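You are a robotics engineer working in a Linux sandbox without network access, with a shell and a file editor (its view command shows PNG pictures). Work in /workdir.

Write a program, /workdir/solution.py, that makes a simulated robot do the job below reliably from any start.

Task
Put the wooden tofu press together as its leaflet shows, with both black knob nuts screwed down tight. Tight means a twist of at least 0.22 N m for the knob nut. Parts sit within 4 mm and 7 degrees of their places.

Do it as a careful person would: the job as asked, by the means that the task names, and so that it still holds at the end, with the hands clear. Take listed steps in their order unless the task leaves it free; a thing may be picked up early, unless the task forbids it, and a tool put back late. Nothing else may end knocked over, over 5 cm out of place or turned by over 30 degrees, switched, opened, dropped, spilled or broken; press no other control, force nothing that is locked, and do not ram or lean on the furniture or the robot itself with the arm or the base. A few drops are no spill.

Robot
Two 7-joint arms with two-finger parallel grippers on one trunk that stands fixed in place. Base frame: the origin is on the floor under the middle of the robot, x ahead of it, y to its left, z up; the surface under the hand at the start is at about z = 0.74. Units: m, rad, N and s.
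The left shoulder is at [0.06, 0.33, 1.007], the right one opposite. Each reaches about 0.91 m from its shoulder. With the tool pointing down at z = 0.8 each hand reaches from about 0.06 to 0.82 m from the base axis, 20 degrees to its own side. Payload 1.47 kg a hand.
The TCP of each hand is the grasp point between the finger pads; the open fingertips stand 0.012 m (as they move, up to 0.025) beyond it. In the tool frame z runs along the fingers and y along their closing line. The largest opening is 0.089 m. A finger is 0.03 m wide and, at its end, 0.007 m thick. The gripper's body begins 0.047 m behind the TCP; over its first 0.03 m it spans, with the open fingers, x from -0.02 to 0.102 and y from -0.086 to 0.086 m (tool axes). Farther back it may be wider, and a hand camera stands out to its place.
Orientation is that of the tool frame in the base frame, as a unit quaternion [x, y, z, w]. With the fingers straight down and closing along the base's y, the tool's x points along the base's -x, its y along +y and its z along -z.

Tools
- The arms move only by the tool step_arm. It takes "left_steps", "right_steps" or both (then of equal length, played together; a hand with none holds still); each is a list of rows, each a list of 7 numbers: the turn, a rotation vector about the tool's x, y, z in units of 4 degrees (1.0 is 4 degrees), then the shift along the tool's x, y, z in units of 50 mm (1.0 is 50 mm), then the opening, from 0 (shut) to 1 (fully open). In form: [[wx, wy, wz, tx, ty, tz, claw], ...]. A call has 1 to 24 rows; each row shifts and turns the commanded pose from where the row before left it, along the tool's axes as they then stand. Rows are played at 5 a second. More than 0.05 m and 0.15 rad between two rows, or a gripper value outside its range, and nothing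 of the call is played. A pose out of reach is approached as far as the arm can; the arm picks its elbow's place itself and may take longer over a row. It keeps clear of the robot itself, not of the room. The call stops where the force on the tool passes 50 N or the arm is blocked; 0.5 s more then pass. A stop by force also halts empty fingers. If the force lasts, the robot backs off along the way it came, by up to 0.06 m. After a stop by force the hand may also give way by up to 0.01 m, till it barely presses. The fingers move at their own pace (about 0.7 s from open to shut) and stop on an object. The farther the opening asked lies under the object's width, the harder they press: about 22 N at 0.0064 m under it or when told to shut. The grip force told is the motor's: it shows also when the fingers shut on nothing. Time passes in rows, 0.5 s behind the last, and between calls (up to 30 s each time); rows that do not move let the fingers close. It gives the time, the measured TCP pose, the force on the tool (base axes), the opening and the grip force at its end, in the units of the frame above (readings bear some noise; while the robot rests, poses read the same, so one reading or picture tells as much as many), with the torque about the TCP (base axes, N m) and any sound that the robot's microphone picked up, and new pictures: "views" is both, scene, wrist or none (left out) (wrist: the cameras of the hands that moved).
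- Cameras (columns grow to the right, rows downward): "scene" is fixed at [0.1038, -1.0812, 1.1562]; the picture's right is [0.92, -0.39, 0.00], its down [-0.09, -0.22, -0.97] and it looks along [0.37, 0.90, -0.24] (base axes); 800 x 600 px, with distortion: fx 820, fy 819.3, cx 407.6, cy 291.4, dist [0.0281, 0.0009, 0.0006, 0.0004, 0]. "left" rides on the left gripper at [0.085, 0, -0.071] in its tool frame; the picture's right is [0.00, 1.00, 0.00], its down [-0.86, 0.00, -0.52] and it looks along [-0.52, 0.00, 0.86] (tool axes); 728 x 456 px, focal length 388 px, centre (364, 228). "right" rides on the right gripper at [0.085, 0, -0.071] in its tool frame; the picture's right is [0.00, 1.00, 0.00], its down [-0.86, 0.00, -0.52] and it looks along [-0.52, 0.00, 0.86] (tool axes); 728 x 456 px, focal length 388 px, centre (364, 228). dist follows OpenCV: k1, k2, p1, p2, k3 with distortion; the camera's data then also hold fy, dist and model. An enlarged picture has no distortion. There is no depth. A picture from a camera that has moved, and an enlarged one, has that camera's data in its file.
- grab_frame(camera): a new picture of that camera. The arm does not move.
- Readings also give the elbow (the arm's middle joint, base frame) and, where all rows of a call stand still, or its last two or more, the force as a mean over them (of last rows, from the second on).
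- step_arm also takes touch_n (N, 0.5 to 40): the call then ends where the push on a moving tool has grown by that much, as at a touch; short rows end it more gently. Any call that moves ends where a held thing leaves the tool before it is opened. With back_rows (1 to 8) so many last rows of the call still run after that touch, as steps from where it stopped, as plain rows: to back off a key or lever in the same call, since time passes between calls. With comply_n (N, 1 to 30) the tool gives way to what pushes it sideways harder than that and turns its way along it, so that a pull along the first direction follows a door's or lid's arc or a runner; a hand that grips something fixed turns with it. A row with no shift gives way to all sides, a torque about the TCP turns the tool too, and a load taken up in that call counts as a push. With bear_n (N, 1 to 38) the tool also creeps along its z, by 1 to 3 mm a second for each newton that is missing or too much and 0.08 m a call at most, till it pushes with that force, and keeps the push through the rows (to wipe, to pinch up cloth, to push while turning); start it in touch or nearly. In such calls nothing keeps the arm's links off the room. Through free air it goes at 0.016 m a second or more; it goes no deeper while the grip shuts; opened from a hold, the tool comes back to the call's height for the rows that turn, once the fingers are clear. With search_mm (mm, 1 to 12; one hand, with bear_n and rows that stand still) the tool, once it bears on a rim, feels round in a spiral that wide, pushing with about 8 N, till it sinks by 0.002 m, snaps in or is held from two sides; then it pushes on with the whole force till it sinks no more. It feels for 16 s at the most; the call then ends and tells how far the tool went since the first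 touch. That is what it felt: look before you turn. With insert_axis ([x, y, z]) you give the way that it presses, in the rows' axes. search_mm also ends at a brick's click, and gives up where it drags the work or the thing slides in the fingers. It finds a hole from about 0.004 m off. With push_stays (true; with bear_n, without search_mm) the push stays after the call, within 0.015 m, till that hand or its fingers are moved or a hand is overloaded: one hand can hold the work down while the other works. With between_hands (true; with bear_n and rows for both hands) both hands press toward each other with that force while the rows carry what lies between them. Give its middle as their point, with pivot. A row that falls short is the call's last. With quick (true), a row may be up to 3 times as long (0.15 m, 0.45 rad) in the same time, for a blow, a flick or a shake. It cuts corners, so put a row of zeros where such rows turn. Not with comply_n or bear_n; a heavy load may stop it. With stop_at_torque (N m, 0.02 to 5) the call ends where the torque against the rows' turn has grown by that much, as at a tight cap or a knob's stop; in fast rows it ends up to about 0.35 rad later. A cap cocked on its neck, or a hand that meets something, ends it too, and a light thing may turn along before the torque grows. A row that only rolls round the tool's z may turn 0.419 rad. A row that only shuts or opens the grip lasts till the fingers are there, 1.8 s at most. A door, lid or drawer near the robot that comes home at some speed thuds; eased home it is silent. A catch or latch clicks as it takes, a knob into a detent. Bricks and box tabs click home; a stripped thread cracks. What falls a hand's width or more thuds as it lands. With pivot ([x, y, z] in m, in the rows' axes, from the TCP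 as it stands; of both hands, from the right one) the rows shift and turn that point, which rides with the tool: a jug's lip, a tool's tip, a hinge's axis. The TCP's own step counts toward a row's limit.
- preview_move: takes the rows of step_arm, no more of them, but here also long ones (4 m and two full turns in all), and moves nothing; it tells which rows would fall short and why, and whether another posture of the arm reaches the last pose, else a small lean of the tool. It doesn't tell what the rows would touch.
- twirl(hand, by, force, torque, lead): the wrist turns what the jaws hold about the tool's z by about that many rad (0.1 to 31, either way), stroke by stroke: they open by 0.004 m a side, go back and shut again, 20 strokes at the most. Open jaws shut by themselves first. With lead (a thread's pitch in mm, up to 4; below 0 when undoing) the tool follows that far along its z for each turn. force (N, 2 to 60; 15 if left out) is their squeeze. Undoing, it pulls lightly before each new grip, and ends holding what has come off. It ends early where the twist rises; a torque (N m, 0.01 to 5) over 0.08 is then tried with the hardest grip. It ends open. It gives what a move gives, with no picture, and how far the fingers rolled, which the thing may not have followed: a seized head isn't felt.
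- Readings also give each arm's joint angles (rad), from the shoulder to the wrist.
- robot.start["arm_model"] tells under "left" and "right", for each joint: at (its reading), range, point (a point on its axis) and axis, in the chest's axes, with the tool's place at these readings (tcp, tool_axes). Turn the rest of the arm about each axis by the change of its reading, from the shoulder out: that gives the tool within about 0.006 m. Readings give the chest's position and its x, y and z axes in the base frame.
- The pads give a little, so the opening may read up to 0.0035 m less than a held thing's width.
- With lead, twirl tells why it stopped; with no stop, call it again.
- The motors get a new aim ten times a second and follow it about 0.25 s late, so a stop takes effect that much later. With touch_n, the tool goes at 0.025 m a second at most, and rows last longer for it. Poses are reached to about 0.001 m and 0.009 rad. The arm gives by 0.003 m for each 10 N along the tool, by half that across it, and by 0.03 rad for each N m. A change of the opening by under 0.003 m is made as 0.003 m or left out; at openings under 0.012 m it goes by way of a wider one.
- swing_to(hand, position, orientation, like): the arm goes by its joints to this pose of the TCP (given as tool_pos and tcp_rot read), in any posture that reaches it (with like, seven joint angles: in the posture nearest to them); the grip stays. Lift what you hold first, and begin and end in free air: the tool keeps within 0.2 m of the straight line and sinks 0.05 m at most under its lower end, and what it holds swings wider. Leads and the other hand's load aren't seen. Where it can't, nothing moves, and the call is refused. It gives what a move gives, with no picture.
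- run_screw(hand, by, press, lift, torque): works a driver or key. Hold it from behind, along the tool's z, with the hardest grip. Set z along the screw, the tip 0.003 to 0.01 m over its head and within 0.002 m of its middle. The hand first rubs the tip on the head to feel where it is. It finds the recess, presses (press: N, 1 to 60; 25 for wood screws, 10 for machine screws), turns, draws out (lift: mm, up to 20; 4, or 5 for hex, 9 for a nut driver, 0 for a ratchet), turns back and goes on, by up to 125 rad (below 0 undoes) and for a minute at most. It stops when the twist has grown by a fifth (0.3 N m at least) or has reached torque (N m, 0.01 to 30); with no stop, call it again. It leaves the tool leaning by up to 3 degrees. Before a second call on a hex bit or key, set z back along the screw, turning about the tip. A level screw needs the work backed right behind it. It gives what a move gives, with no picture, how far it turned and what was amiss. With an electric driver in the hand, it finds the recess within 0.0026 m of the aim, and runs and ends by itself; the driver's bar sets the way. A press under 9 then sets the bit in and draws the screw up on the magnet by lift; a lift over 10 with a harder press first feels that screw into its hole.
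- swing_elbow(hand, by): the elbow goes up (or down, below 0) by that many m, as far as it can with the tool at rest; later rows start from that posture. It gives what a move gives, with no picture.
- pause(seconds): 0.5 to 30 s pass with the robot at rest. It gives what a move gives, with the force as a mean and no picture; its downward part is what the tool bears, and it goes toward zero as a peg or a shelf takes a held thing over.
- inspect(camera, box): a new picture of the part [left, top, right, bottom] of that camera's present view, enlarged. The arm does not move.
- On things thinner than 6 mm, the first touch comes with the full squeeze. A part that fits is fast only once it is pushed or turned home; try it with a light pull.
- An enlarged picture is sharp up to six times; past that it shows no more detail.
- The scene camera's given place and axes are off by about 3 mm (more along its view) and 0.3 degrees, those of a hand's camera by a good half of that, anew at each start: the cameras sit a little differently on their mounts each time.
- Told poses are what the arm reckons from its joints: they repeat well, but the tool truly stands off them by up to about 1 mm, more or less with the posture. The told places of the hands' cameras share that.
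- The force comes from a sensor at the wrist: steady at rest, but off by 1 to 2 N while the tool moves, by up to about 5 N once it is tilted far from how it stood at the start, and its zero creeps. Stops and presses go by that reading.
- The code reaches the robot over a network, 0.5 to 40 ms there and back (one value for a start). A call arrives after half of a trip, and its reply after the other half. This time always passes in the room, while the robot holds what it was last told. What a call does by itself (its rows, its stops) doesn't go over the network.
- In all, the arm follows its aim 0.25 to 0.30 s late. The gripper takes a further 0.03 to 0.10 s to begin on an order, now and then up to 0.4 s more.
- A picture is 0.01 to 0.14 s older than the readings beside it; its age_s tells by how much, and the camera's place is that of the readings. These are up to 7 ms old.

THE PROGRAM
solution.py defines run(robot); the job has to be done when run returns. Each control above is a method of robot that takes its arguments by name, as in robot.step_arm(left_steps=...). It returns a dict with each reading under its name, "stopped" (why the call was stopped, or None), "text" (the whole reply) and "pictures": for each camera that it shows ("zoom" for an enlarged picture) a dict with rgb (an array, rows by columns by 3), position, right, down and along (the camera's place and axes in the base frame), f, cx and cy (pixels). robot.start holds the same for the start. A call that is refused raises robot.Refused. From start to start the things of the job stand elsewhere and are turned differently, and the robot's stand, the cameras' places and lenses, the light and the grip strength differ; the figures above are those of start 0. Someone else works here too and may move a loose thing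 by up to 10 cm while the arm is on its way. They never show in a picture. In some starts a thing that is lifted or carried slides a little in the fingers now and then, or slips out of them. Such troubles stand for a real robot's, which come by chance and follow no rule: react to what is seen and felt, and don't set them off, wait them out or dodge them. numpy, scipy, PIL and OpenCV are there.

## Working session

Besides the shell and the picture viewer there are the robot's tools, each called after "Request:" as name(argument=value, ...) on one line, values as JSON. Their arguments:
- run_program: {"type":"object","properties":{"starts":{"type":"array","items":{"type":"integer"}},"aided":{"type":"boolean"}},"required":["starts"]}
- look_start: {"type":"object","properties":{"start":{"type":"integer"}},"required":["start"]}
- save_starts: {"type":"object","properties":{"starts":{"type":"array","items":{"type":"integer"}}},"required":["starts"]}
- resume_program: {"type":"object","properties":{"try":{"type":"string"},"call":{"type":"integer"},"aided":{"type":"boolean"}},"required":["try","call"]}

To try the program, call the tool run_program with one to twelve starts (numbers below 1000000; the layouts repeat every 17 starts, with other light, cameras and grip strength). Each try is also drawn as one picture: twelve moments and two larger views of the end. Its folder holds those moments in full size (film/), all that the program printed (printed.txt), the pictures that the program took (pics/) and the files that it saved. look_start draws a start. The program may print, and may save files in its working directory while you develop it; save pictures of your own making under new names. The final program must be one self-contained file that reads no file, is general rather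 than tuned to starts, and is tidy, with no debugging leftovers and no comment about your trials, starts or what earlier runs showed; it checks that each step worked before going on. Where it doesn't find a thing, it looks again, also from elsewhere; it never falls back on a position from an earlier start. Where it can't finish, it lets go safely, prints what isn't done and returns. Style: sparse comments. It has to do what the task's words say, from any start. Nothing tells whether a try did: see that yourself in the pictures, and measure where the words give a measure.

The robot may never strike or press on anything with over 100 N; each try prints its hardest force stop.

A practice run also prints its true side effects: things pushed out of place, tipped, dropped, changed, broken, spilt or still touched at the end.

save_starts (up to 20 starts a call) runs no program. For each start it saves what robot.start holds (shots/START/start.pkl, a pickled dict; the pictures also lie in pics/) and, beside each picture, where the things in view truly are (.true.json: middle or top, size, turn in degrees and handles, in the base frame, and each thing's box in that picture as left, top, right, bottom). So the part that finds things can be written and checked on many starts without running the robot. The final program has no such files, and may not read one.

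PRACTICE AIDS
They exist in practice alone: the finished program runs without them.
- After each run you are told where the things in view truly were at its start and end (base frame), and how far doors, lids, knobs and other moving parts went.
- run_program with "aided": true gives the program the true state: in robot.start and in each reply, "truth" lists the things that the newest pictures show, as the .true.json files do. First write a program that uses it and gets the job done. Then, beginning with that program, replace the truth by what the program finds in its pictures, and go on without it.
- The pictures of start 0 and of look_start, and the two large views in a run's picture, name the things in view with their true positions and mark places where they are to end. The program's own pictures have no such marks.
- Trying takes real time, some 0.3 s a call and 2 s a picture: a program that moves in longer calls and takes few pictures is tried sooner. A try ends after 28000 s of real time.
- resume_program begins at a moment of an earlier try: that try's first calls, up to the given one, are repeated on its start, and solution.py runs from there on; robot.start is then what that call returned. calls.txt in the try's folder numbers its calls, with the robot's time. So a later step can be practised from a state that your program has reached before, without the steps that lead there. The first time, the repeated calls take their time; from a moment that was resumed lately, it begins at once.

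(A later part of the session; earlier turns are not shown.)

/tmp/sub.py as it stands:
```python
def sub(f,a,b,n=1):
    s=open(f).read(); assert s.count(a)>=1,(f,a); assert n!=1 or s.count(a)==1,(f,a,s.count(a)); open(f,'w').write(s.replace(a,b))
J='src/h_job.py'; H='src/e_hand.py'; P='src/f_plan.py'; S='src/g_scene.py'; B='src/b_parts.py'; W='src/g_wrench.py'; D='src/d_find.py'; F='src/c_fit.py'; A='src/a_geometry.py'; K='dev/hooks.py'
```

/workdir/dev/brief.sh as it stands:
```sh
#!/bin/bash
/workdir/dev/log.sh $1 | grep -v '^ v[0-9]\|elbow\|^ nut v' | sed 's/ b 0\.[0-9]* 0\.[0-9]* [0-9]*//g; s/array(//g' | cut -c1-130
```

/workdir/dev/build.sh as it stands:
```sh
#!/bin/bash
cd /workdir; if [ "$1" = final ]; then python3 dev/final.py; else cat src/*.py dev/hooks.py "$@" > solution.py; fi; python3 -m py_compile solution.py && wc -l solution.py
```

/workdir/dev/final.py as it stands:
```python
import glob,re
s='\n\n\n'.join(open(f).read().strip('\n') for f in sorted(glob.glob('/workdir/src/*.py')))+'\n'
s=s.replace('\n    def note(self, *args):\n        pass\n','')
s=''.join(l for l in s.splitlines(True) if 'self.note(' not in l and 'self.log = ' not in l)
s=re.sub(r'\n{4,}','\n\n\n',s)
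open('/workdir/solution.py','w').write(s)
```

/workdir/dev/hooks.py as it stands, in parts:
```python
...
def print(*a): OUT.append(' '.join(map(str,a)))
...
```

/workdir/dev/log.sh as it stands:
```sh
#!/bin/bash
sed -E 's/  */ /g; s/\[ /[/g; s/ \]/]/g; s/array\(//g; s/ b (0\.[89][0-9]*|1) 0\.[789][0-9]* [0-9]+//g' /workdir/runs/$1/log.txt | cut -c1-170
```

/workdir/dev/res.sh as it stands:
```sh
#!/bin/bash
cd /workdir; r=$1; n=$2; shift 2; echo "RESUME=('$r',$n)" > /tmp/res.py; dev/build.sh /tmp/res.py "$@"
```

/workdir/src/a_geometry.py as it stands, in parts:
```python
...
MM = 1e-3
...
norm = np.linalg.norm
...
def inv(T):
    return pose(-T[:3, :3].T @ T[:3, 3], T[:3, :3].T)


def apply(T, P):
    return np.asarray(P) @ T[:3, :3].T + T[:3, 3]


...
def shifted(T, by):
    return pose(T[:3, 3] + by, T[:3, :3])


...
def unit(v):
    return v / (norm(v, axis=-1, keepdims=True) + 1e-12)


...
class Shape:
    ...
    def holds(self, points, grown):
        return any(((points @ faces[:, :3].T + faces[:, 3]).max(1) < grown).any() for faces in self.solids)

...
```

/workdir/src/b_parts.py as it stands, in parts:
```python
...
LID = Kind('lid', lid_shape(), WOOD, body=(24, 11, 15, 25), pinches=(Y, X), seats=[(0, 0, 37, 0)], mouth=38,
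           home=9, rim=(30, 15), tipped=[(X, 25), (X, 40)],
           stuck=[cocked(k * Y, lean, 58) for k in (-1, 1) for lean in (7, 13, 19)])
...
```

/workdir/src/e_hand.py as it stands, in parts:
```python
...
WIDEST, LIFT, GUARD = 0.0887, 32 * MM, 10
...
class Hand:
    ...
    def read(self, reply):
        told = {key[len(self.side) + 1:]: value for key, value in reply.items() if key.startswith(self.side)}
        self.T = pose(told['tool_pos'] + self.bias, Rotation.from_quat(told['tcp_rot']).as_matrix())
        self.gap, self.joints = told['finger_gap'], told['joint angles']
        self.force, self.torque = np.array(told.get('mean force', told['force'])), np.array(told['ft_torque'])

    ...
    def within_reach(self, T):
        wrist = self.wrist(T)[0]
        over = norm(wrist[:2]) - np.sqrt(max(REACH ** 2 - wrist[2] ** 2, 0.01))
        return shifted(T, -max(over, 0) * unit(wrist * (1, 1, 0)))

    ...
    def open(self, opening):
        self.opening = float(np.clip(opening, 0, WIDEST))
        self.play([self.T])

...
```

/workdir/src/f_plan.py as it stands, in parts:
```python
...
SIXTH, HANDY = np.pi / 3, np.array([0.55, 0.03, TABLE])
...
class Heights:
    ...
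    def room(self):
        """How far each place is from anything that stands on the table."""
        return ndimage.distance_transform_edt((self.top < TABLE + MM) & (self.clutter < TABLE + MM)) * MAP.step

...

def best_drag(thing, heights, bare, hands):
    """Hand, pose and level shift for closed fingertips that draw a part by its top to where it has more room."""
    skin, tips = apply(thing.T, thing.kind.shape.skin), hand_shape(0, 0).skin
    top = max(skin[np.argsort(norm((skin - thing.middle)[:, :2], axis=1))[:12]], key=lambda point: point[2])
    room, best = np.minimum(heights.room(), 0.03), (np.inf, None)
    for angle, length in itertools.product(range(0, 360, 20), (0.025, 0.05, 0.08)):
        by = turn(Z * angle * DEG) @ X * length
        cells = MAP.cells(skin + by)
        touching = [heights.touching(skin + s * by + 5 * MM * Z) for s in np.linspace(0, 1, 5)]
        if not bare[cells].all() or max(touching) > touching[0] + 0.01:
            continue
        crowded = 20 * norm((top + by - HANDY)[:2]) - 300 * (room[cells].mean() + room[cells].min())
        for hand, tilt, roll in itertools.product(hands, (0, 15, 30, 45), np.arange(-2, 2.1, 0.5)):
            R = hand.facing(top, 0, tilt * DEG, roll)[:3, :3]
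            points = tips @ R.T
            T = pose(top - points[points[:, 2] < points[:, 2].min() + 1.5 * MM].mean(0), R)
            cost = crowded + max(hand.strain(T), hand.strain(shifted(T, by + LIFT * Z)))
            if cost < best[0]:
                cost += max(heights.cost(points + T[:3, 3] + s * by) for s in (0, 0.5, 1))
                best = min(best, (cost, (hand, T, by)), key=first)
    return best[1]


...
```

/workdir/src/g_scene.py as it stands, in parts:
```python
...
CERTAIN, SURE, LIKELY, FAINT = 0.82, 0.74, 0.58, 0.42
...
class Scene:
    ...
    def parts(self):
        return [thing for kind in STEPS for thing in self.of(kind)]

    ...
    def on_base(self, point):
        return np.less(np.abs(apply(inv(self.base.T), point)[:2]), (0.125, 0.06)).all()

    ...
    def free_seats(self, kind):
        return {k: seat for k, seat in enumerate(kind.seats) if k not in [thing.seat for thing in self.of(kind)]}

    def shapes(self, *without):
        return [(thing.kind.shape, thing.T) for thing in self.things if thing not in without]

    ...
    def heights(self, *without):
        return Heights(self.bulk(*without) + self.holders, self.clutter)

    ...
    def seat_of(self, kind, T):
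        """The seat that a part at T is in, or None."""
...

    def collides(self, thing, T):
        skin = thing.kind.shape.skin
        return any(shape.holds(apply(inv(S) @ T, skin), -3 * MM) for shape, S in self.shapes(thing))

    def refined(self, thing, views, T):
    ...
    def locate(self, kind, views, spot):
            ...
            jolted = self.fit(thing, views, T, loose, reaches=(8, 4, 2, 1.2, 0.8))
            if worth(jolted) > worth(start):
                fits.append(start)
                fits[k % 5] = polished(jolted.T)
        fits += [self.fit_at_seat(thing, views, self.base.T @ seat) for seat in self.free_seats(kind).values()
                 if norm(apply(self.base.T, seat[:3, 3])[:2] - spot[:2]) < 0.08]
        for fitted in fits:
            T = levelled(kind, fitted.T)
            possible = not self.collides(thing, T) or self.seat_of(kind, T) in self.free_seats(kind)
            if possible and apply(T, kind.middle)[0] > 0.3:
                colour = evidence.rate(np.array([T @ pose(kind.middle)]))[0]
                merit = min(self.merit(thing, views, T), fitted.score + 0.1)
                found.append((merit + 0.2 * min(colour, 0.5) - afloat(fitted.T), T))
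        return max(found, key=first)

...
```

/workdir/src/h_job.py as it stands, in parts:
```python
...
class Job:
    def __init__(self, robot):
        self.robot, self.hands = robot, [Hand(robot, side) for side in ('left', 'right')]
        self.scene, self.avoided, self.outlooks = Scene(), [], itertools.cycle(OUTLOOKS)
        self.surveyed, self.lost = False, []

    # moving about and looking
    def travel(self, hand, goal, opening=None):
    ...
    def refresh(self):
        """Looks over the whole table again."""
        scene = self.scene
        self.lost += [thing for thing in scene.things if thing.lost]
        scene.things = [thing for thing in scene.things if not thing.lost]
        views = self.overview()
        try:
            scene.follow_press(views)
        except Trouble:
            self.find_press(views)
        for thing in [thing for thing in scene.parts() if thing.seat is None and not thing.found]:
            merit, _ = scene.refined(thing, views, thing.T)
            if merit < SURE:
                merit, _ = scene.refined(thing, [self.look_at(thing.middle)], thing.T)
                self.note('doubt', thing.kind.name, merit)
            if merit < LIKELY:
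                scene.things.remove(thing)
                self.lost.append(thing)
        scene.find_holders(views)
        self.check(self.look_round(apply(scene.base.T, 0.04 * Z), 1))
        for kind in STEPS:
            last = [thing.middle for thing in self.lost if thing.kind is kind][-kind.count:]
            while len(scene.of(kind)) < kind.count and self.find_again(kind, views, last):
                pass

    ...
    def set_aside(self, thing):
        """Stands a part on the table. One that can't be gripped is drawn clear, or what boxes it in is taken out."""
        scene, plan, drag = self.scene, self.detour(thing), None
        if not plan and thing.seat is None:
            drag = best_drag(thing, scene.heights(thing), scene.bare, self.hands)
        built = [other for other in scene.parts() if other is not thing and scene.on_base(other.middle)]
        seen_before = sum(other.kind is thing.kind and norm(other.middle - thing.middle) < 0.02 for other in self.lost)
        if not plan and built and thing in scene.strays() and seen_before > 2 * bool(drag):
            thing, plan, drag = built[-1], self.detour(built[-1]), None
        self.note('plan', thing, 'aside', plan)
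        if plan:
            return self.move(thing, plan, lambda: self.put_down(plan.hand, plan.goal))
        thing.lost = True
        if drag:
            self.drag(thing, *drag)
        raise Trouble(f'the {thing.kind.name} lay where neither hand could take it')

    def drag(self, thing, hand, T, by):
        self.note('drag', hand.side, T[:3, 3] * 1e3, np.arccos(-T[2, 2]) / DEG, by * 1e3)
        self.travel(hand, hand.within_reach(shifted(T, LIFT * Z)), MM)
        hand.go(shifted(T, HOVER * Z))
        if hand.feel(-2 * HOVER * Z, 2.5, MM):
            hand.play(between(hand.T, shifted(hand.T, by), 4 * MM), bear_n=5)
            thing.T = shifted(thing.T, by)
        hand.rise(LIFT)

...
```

```bash
cd /workdir; python3 - <<'E'
exec(open('/tmp/sub.py').read())
sub(S,'''    def collides(self, thing, T):
        skin = thing.kind.shape.skin
        return any(shape.holds(apply(inv(S) @ T, skin), -3 * MM) for shape, S in self.shapes(thing))
''','''    def collides(self, thing, T, *without):
        skin = thing.kind.shape.skin
        return any(shape.holds(apply(inv(S) @ T, skin), -3 * MM) for shape, S in self.shapes(thing, *without))
''')
sub(S,'''            possible = not self.collides(thing, T) or self.seat_of(kind, T) in self.free_seats(kind)
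''','''            doubtful = [t for t in self.parts() if t.seat is None and t.kind is not kind and fitted.score > CERTAIN]
            possible = not self.collides(thing, T, *doubtful) or self.seat_of(kind, T) in self.free_seats(kind)
''')
sub(P,'''def best_drag(thing, heights, bare, hands):''','''def best_drag(thing, heights, bare, hands, useless):''')
sub(P,'''        crowded = 20 * norm((top + by - HANDY)[:2]) - 300 * (room[cells].mean() + room[cells].min())
''','''        crowded = 20 * norm((top + by - HANDY)[:2]) - 300 * (room[cells].mean() + room[cells].min())
        crowded += 10 * sum(max(unit(by) @ unit(way), 0) for way in useless)
''')
sub(J,'''        self.surveyed, self.lost = False, []
''','''        self.surveyed, self.lost, self.drags = False, [], []
''')
sub(J,'''            drag = best_drag(thing, scene.heights(thing), scene.bare, self.hands)
''','''            useless = [by if (thing.middle - start) @ by < by @ by / 2 else -by  # it didn't follow, or it came that way
                       for kind, start, by in self.drags if kind is thing.kind]
            drag = best_drag(thing, scene.heights(thing), scene.bare, self.hands, useless)
''')
sub(J,'''        self.travel(hand, hand.within_reach(shifted(T, LIFT * Z)), MM)
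''','''        self.drags.append((thing.kind, thing.middle, by))
        self.travel(hand, hand.within_reach(shifted(T, LIFT * Z)), MM)
''')
E
cat > /tmp/e2.py <<'E'
ATTEMPTS=9
_inst=Job.install
def inst(self,kind):
    if kind is LID: raise SystemExit
    return _inst(self,kind)
Job.install=inst
_w=Job.work
def work(self):
    try: _w(self)
    except SystemExit: print('The end')
Job.work=work
E
dev/res.sh 065_start73 280 /tmp/e2.py
```

```text
2366 solution.py
```

Request:
resume_program(try="065_start73", call=280)

```text
start 73: the program ran to its end; ended at 2513 s after 873 calls; force stops 0; side effects: none; picture: runs/067_start73/film.png
truly, at the start (base frame, m): tofu press base middle [0.63, 0.091, 0.811], turned -88.0 degrees; ribbed drain board middle [0.444, 0.366, 0.749], turned 101.0 degrees; grooved side board middle [0.646, 0.342, 0.779], turned -92.0 degrees; end board middle [0.596, 0.294, 0.774], turned -92.0 degrees; grooved side board middle [0.694, 0.34, 0.779], turned -92.0 degrees; end board middle [0.599, 0.394, 0.774], turned -92.0 degrees; pressing lid middle [0.497, -0.122, 0.767], turned -2.0 degrees; round pressing block middle [0.74, -0.019, 0.753], turned -119.0 degrees; stop sleeve middle [0.675, -0.113, 0.79], turned 105.0 degrees; stop sleeve middle [0.691, -0.175, 0.79], turned 105.0 degrees; cross bar middle [0.461, 0.145, 0.749], turned 58.0 degrees; knob nut middle [0.471, -0.031, 0.749], turned -9.0 degrees; knob nut middle [0.448, -0.25, 0.749], turned 37.0 degrees; baked mooncake middle [0.527, -0.345, 0.761], turned -100.0 degrees; cooling board middle [0.572, -0.345, 0.745], turned -90.0 degrees; green peg stand middle [0.683, -0.144, 0.755], turned -75.0 degrees
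truly, at the end (base frame, m): tofu press base middle [0.63, 0.091, 0.811], turned -88.0 degrees; ribbed drain board middle [0.631, 0.091, 0.768], turned 92.0 degrees; grooved side board middle [0.594, 0.09, 0.785], turned 92.0 degrees; end board middle [0.628, 0.155, 0.79], turned 2.0 degrees; grooved side board middle [0.666, 0.093, 0.785], turned -88.0 degrees; end board middle [0.633, 0.025, 0.79], turned -178.0 degrees; pressing lid middle [0.497, -0.122, 0.767], turned -2.0 degrees; round pressing block middle [0.74, -0.019, 0.753], turned -119.0 degrees; stop sleeve middle [0.675, -0.113, 0.79], turned 105.0 degrees; stop sleeve middle [0.691, -0.175, 0.79], turned 105.0 degrees; cross bar middle [0.461, 0.145, 0.749], turned 58.0 degrees; knob nut middle [0.471, -0.031, 0.749], turned -9.0 degrees; knob nut middle [0.448, -0.25, 0.749], turned 37.0 degrees; green drying rack middle [0.687, 0.309, 0.751], turned -87.0 degrees; tofu press leaflet middle [0.888, 0.056, 0.873], turned -92.0 degrees; green peg stand middle [0.683, -0.144, 0.755], turned -75.0 degrees
truly, parts that move: red gift box left front ear turns from 90 (shut) to 0 (open) degrees: -0 at the start, -0 to -0 on the way, -0 at the end; red gift box front wall turns from 90 (shut) to 0 (open) degrees: 0 at the start, 0 to 0 on the way, 0 at the end; red gift box left outer wall turns from 90 (shut) to 0 (open) degrees: -0 at the start, -0 to -0 on the way, -0 at the end; red gift box left wall top turns from 90 (shut) to 0 (open) degrees: 0 at the start, 0 to 0 on the way, 0 at the end; red gift box left inner wall turns from 90 (shut) to 0 (open) degrees: 0 at the start, 0 to 0 on the way, 0 at the end
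Trouble: the side board lay where neither hand could take it
Trouble: the side board lay where neither hand could take it
Trouble: the side board lay where neither hand could take it
Trouble: the side board lay where neither hand could take it
Trouble: the side board lay where neither hand could take it
Trouble: the side board lay where neither hand could take it
Trouble: the fingers met something above the end board
Trouble: the fingers did not close on the end board
The end
```

```bash
cd /workdir; dev/brief.sh 067_start73 | grep -v "spots\|doubt"
```

```text
@282
PLAN side board [693.94 339.81 779.] 0 left cost 1.1 tilt 5 lean 0 tip [-14. 0. 49.]
 refined v0 side board 0.98 [-0.97 0.16 0.06] gap 0.012 F22.5 side 0.80 [3.4 -3.1 -1.4]
 IN side0 v3 0.98 n171 [-0. 0.1 1.2] [0.1 0.7 -0.1]
@312
PLAN side board [625.6 312.42 775.51] aside None
 drag left [630.0, 318.4, 812.3] 15.0 [75.2, -27.4, 0.0]
Trouble: the side board lay where neither hand could take it
 refined v8 end board -0.07 [-0.07 3.72 0.33]
 refined v9 end board -0.04 [4.62 3.25 2.63]
 refined v10 sleeve 0.86 [-1.53 -1.74 0.]
 located v14 side board 0.46 ([625., 329., 776.]), [0.05, 0.1 , -0.99]))
 located v16 side board 0.93 ([657., 301., 776.]), [0. , -0.82, 0.58]))
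 located v19 end board 0.76 ([623., 375., 775.]), [-0. , 0.14, 0.99]))
 located v21 end board 0.80 ([623., 376., 775.]), [0. , -0.14, 0.99]))
 located v24 end board 0.76 ([623., 376., 776.]), [0.02, -0.12, 0.99]))
 located v26 end board 0.77 ([622., 376., 776.]), [0.01, -0.13, 0.99]))
 located v29 end board 0.70 ([626., 275., 775.]), [-0. , -0.09, 1.]))
 located v31 end board 0.74 ([626., 275., 775.]), [-0.01, -0.1 , 1.]))
 located v34 end board 0.64 ([625., 275., 796.]), [-0., 0., -1.]))
 located v36 end board 0.82 ([619., 275., 776.]), [0.01, 0.16, 0.99]))
@517
PLAN side board [657.07 301.01 776.29] aside None
 drag left [659.3, 311.7, 812.5] 15.0 [4.3, 24.6, 0.0]
Trouble: the side board lay where neither hand could take it h 0.64 h 0.89
 IN side0 v41 0.64 n384 [0.6 0.2 0.9] [0.3 -0.2 -0.1]
 located v44 side board 1.00 ([656., 303., 775.]), [-0. , -0.83, 0.56]))
@584
PLAN side board [656.35 303.45 775.17] aside None
 drag left [653.0, 304.2, 809.1] 0.0 [8.7, -49.2, 0.0]
Trouble: the side board lay where neither hand could take it h 0.65 h 0.85
 IN side0 v49 0.65 n383 [0.6 0.2 0.7] [0.2 0. -0.1]
 located v52 side board 0.81 ([656., 302., 784.]), [-0. , -0.84, 0.54]))
 located v54 side board 0.91 ([656., 301., 776.]), [0. , -0.83, 0.55]))
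@660
PLAN side board [655.8 301.07 776.22] aside None
 drag left [659.9, 306.7, 813.0] 15.0 [4.3, 24.6, 0.0]
Trouble: the side board lay where neither hand could take it h 0.59 h 0.86
 IN side0 v59 0.62 n383 [0.6 0.2 0.7] [0.3 0.1 -0.1]
 located v62 side board 1.00 ([655., 304., 775.]), [0. , -0.84, 0.54]))
@727
PLAN side board [654.58 304. 775.07] aside None
 drag left [658.6, 309.7, 811.8] 15.0 [75.2, -27.4, 0.0]
Trouble: the side board lay where neither hand could take it h 0.57 h 0.9
 IN side0 v67 0.64 n384 [0.6 0.1 0.6] [0.4 -0.1 -0.1]
 located v70 side board 0.91 ([687., 294., 775.]), [-0.01, -0.83, 0.56]))
@797
PLAN side board [687.15 294.43 774.78] aside None
 drag left [684.3, 296.2, 808.8] 0.0 [-25.0, -43.3, 0.0]
Trouble: the side board lay where neither hand could take it
 refined v75 knob nut 0.72 [0.04 -0.28 0.19]
 IN side0 v76 0.61 n383 [0.1 0.3 0.7] [0.3 -0.3 -0.]
 located v79 side board 0.93 ([672., 263., 780.]), [0. , -0.92, 0.39]))
@868
PLAN side board [671.83 263.18 780.03] aside left cost 14.2 tilt 54 lean 0 tip [-60. -7.79 31.]
 refined v80 side board 0.93 [-2.89 0.88 0.08] gap 0.0629 F22.9
@893
PLAN side board [440. 292. 825.] 1 left cost 5.3 tilt 55 lean 0 tip [-22. 0. 38.]
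 refined v82 side board 0.59 [0. 2.68 0.] gap 0.012 F22.8 side 0.82 [1.5 -2.8 -0.3]
 IN side1 v85 0.98 n220 [0.6 -0.8 1.2] [-1.8 0.4 -0.]
@925
PLAN end board [622.78 375.53 775.39] 0 left cost 4.2 tilt 26 lean 0 tip [0. 0. 13.]
 refined v86 end board 0.17 [-0.55 0.36 -0.13]
Trouble: the fingers met something above the end board h 0.72 h 0.85
 located v96 end board 0.91 ([642., 255., 775.]), [-0., 0., -1.]))
@1007
PLAN end board [619.22 275.33 775.6] aside left cost 4.3 tilt 13 lean 0 tip [32. 0. 28.]
 refined v97 end board 0.17 [0.08 1.59 0.18]
Trouble: the fingers did not close on the end board h 0.85 h 0.9
 IN side0 v102 0.70 n383 [-0.1 0.3 1.] [0.1 0.1 0.]
 located v105 end board 0.97 ([637., 361., 775.]), [0., -0., -1.]))
@1078
PLAN end board [636.99 360.89 775.] 0 left cost 4.1 tilt 25 lean 0 tip [0. 0. 13.]
 refined v106 end board 0.94 [1.85 -0.4 0.12] gap 0.0101 F22.8 side 0.73 [2.4 -1.6 -0.1]
 IN end 0 v109 0.90 n165 [-1.2 -0.5 0.8] [-0.8 0.1 0.2]
@1106
PLAN end board [642.13 255.4 775.] 1 left cost 6.0 tilt 25 lean 0 tip [0. 0. 13.]
 refined v110 end board 0.88 [-0.39 0.14 0.12] gap 0.0101 F23.1 side 0.77 [1.3 -0.8 -0.2]
 landed 54.1 [-0.3, 0.1, 2.4] [-51.6, 7.9, 52.0] 1.4
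 retry [-0.7, 0.1, 0.0] side 0.77 [1.9 -1.6 -0.4]
 IN end 1 v115 0.91 n151 [0.1 0.2 1.1] [0.1 0.1 -0.1]
The end
```

```bash
cd /workdir; for f in runs/0[3-6]*/printed.txt; do grep -H "slipped\|askew\|not where" $f | sed 's/runs\///; s/\/printed.txt//' ; done | cut -c1-120 | awk -F: '{print $1": "$3}' | sort | uniq -c | tail -70; cat src/e_hand.py
```

```text
      1 031_start12: 
      1 031_start12:  the end board slipped out of the fingers
      1 032_start3:  the end board slipped out of the fingers
      1 033_start4:  the knob nut is not where it was seen
      2 033_start4:  the knob nut slipped out of the fingers
      1 033_start4:  the lid sits askew in the fingers
      1 042_start4:  the lid slipped out of the fingers
      1 043_start16:  the base is not where it was seen
      1 043_start16:  the end board sits askew in the fingers
      1 043_start19:  the knob nut slipped out of the fingers
      1 043_start19:  the sleeve is not where it was seen
      1 043_start22:  the lid is not where it was seen
      1 046_start7:  the base is not where it was seen
      1 047_start24:  the sleeve is not where it was seen
      1 047_start27:  the pressing block slipped out of the fingers
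      1 047_start30:  the lid sits askew in the fingers
      1 048_start20:  the cross bar slipped out of the fingers
      1 048_start20:  the drain board slipped out of the fingers
      1 048_start21:  the cross bar slipped out of the fingers
      1 048_start21:  the knob nut slipped out of the fingers
      1 048_start21:  the side board slipped out of the fingers
      1 048_start26:  the drain board slipped out of the fingers
      1 048_start40:  the side board is not where it was seen
      1 048_start40:  the side board slipped out of the fingers
      2 048_start40:  the sleeve is not where it was seen
      1 048_start47:  the drain board sits askew in the fingers
      1 054_start32:  the base is not where it was seen
      1 057_start35:  the lid slipped out of the fingers
      1 057_start41:  the drain board sits askew in the fingers
      1 060_start48:  the cross bar slipped out of the fingers
      3 060_start48:  the drain board slipped out of the fingers
      1 060_start49:  the lid is not where it was seen
      1 060_start52:  the cross bar sits askew in the fingers
      1 060_start52:  the drain board slipped out of the fingers
      1 060_start53:  the drain board slipped out of the fingers
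      1 062_start57:  the end board slipped out of the fingers
      1 062_start57:  the sleeve is not where it was seen
      1 063_start63:  the cross bar sits askew in the fingers
      1 063_start65:  the knob nut slipped out of the fingers
      1 065_start72:  the cross bar slipped out of the fingers
      1 066_start78:  the drain board slipped out of the fingers

# ---------------------------------------------------------------- the arms

WIDEST, LIFT, GUARD = 0.0887, 32 * MM, 10
WRIST_BACK, WRIST_OFFSET, REACH, ROLL, STEEPEST = 0.2468, 0.076, 0.642, 2.7, 56 * DEG
UPPER_ARM, FOREARM, ELBOW_OFFSET = 0.2975, 0.3507, 13.6 * DEG


def wrist_bend(wrist, ahead):
    """The angle between forearm and tool with the elbow on top. Through zero, the wrist flips."""
    reach, out = norm(wrist, axis=-1), unit(wrist * (1, 1, 0))
    inner = np.arccos(np.clip((reach ** 2 + FOREARM ** 2 - UPPER_ARM ** 2) / (2 * reach * FOREARM), -1, 1))
    return np.arcsin(wrist[..., 2] / reach) - inner - ELBOW_OFFSET - np.arctan2(ahead[..., 2], dot(ahead, out))


class Hand:
    def __init__(self, robot, side):
        self.robot, self.side, start = robot, side, robot.start
        model = start['arm_model'][side]
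        self.shoulder = np.array(start['chest position']) + np.array(model['point'][0]) @ np.array(start['chest axes'])
        self.outward = np.sign(model['point'][0][1])
        self.slew, self.spin = np.sign([model['axis'][0][2], np.dot(model['axis'][6], model['tool_axes'][2])])
        self.camera_fix, self.bias, self.table_tint = np.eye(4), np.zeros(3), np.zeros(3)
        self.opening, self.load, self.grip, self.parked = WIDEST, None, None, True
        self.read(start)

    def read(self, reply):
        told = {key[len(self.side) + 1:]: value for key, value in reply.items() if key.startswith(self.side)}
        self.T = pose(told['tool_pos'] + self.bias, Rotation.from_quat(told['tcp_rot']).as_matrix())
        self.gap, self.joints = told['finger_gap'], told['joint angles']
        self.force, self.torque = np.array(told.get('mean force', told['force'])), np.array(told['ft_torque'])

    def wrist(self, T):
        """For tool poses: the wrist as seen from the shoulder, the way that it offsets the tool, and the roll."""
        ahead, camera = T[..., :3, 2], T[..., :3, 0]
        back = T[..., :3, 3] - WRIST_BACK * ahead - self.shoulder
        out = unit(back * (1, 1, 0))
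        out = unit(out - dot(out, ahead)[..., None] * ahead)
        return back - WRIST_OFFSET * out, out, np.arctan2(dot(np.cross(out, camera), ahead), dot(out, camera))

    def strain(self, T):
        """How awkward tool poses are for this arm; infinite where it can't take them."""
        wrist, _, roll = self.wrist(T)
        reach, tilt = norm(wrist, axis=-1), np.arccos(np.clip(-T[..., 2, 2], -1, 1))
        cost = (np.square(tilt / (30 * DEG)) + np.square(np.maximum(reach - 0.6, 0) / 0.028)
                + np.square(np.maximum(np.abs(roll) - 2, 0) / 0.5) + np.square(np.maximum(0.3 - reach, 0) / 0.05))
        across = np.maximum(-self.outward * T[..., 1, 3] - 0.1, 0)
        straight = np.maximum(0.15 - wrist_bend(wrist, T[..., :3, 2]), 0)
        able = (reach < REACH) & (np.abs(roll) < ROLL) & (tilt < STEEPEST)
        return np.where(able, cost + np.square(across / 0.15) + np.square(straight / 0.1), np.inf)

    def within_reach(self, T):
        wrist = self.wrist(T)[0]
        over = norm(wrist[:2]) - np.sqrt(max(REACH ** 2 - wrist[2] ** 2, 0.01))
        return shifted(T, -max(over, 0) * unit(wrist * (1, 1, 0)))

    def crossing(self, goal, height, inward):
        """Level way from above the tool to above goal; the last joint never turns past its end."""
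        joint = self.spin * self.joints[6]
        roll = joint + wrap(self.wrist(self.T)[2] - joint)
        spin = self.wrist(goal)[2] - roll
        shift, tip = goal[:3, 3] - self.T[:3, 3], goal[:3, 2] - self.T[:3, 2]
        n = int(max((norm(shift[:2]) + 2 * inward) / 0.015, (abs(spin) + norm(tip)) / 0.08)) + 2
        way = []
        for s in np.linspace(0, 1, n):
            T = np.eye(4)
            T[:3, 3] = (self.T[:3, 3] + s * shift) * (1, 1, 0) + height * Z - inward * min(1, 4 * s, 4 - 4 * s) * X
            T[:3, 2] = unit(self.T[:3, 2] + s * tip)
            T[:3, 0] = turn(T[:3, 2] * (roll + s * spin)) @ self.wrist(T)[1]
            T[:3, 1] = np.cross(T[:3, 2], T[:3, 0])
            way.append(self.within_reach(T))
        return way

    def skin(self, opening=None):
        """Points on the hand and its load, in the tool's axes, while the fingers go to that opening."""
        gaps = [round(gap, 2) for gap in (self.gap, opening or self.gap)]
        skin = hand_shape(min(gaps), max(gaps)).skin[::2]
        return np.vstack([skin, apply(inv(self.grip.T), self.load.kind.shape.skin[::2])]) if self.load else skin

    def unload(self):
        thing, self.load = self.load, None
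        thing.T = self.T @ inv(self.grip.T)
        return thing

    def play(self, poses, **options):
        """Leads the tool through the poses. Gives why it stopped, or None."""
        steps = [inv(A) @ B for A, B in zip([self.T, *poses], poses)]
        rows = [[*map(float, np.r_[turn_vector(S[:3, :3]) / (4 * DEG), S[:3, 3] / 0.05, self.opening / WIDEST])]
                for S in steps]
        for k in range(0, len(rows), 24):
            reply = self.robot.step_arm(**{self.side + '_steps': rows[k:k + 24]}, **options)
            self.read(reply)
            if self.load and self.gap < self.grip.width - 5 * MM:
                thing = self.unload()
                thing.lost = True
                raise Lost(f'the {thing.kind.name} slipped out of the fingers')
            if reply['stopped']:
                return reply['stopped']
        return None

    def follow(self, way, slack=1, **options):
        poses = [self.T]
        for T, after in zip(way, way[1:] + [None]):
            if after is None or np.greater(apart(poses[-1], after), (0.032, 0.11)).any():
                poses += between(poses[-1], T, 0.04, 0.13)
        stopped = self.play(poses[1:], **options)
        if np.greater(apart(self.T, way[-1]), (slack * 5 * MM, slack * 2 * DEG)).any():
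            raise Trouble(f'the {self.side} arm did not get through ({stopped})')

    def go(self, T):
        self.follow([T], touch_n=GUARD)

    def feel(self, by, force=5, step=2 * MM):
        """Shifts the tool slowly until it touches something. Gives whether it did."""
        return self.play(between(self.T, shifted(self.T, by), step), touch_n=force) is not None

    def open(self, opening):
        self.opening = float(np.clip(opening, 0, WIDEST))
        self.play([self.T])

    def close_on(self, width):
        """Squeezes as hard as the fingers can. Gives whether they hold something that wide."""
        self.open(width - 14 * MM)
        return -4 * MM < self.gap - width < 2.5 * MM

    def rise(self, by):
        self.play(between(self.T, self.within_reach(shifted(self.T, by * Z)), 8 * MM))

    def release(self):
        self.unload()
        self.open(self.grip.gap)
        self.rise(LIFT)

    def straighten(self):
        """Brings the elbow back into the upright plane through shoulder and wrist, with the tool at rest."""
        if abs(self.joints[2]) > 0.4:
            with suppress(self.robot.Refused):
                self.read(self.robot.swing_elbow(hand=self.side, by=0.3))
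        q = self.joints
        if abs(q[2]) > 0.4 and (abs(q[1]) * q[2] ** 2 < 0.1 or self.T[2, 3] > 1.03):
            self.swing_to(self.T)

    def swing_to(self, T):
        """Goes to T by the joints, with the elbow on top."""
        wrist, _, roll = self.wrist(T)
        pitch, bend = (np.interp(norm(wrist), (0.35, 0.64), ends) for ends in ((-0.3, 0.6), (2.1, 0.7)))
        slew = self.slew * np.arctan2(wrist[1], wrist[0])
        like = np.array([slew, pitch, 0, bend, 0, self.joints[5], self.spin * roll])
        with suppress(self.robot.Refused):
            self.read(self.robot.swing_to(hand=self.side, position=(T[:3, 3] - self.bias).tolist(), like=like.tolist(),
                                          orientation=Rotation.from_matrix(T[:3, :3]).as_quat().tolist()))

    def rest(self, seconds=0.5):
        self.read(self.robot.pause(seconds=seconds))

    def look(self):
        self.rest()
        view = View(self.robot.grab_frame(camera=self.side)['pictures'][self.side], self)
        self.bias = self.bias + view.tool[:3, 3] - self.T[:3, 3]
        self.T = view.tool
        return view

    def close_ups(self, view):
        """Enlarged pictures of the strip between the fingers, where the view shows the load."""
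        held = view.tool @ inv(self.grip.T)
        rows = view.project(apply(held, visible_edges(view, self.load.kind.shape, held, ())[0]))[0][:, 1]
        tops = np.arange(max(rows.min(initial=HEIGHT) - 30, 0), rows.max(initial=0) + 10, HEIGHT // 3)
        boxes = [[WIDTH // 3, top, 2 * WIDTH // 3, top + HEIGHT // 3] for top in
                 sorted({int(min(top, HEIGHT - HEIGHT // 3)) for top in tops})]
        return [self.zoom(box) for box in boxes]

    def zoom(self, box):
        return View(self.robot.inspect(camera=self.side, box=[int(n) for n in box])['pictures']['zoom'], self)

    def zoom_on(self, points):
        """An enlarged picture that holds the points."""
        local = apply(inv(self.T @ MOUNT), points)
        pixels = SIZE / 2 + FOCUS * local[:, :2] / local[:, 2:]
        half = SIZE / 2 * np.clip(((np.ptp(pixels, axis=0) + 24) / SIZE).max(), 1 / 6, 1)
        middle = np.clip((pixels.min(0) + pixels.max(0)) / 2, half, SIZE - half)
        return self.zoom(np.r_[middle - half, middle + half])

    def watching(self, point):
        """A pose well off to this hand's side from which its camera sees the point."""
        eye = np.array([0.3, 0.63 * self.outward, 1.12])
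        along = unit(point - eye)
        right = unit(np.cross(Z, along))
        return pose(eye, np.stack([right, np.cross(along, right), along], 1)) @ inv(MOUNT)

    def facing(self, point, distance, tilt=0.0, roll=0.0):
        """The tool's pose that has the point a little above the middle of the picture, clear of the fingers."""
        out = point - self.shoulder
        R = turn(Z * np.arctan2(out[1], out[0])) @ turn(-Y * tilt) @ np.diag([1.0, -1, -1]) @ turn(Z * roll)
        return pose(point - R @ apply(MOUNT, distance * unit(np.array([0, -0.15, 1]))), R)
```

```bash
cd /workdir; python3 - <<'E'
exec(open('/tmp/sub.py').read())
sub(J,'''        for thing in [thing for thing in scene.parts() if thing.seat is None and not thing.found]:
''','''        for thing in [t for t in scene.parts() if t.seat is None and not (t.found and scene.on_base(t.middle))]:
''')
sub(J,'''            if merit < LIKELY:
                scene.things.remove(thing)
''','''            if merit < (FAINT if thing.found else LIKELY):
                scene.things.remove(thing)
''')
E
dev/build.sh; mkdir -p old/src_v8; cp src/*.py old/src_v8/
```

```text
2354 solution.py
```

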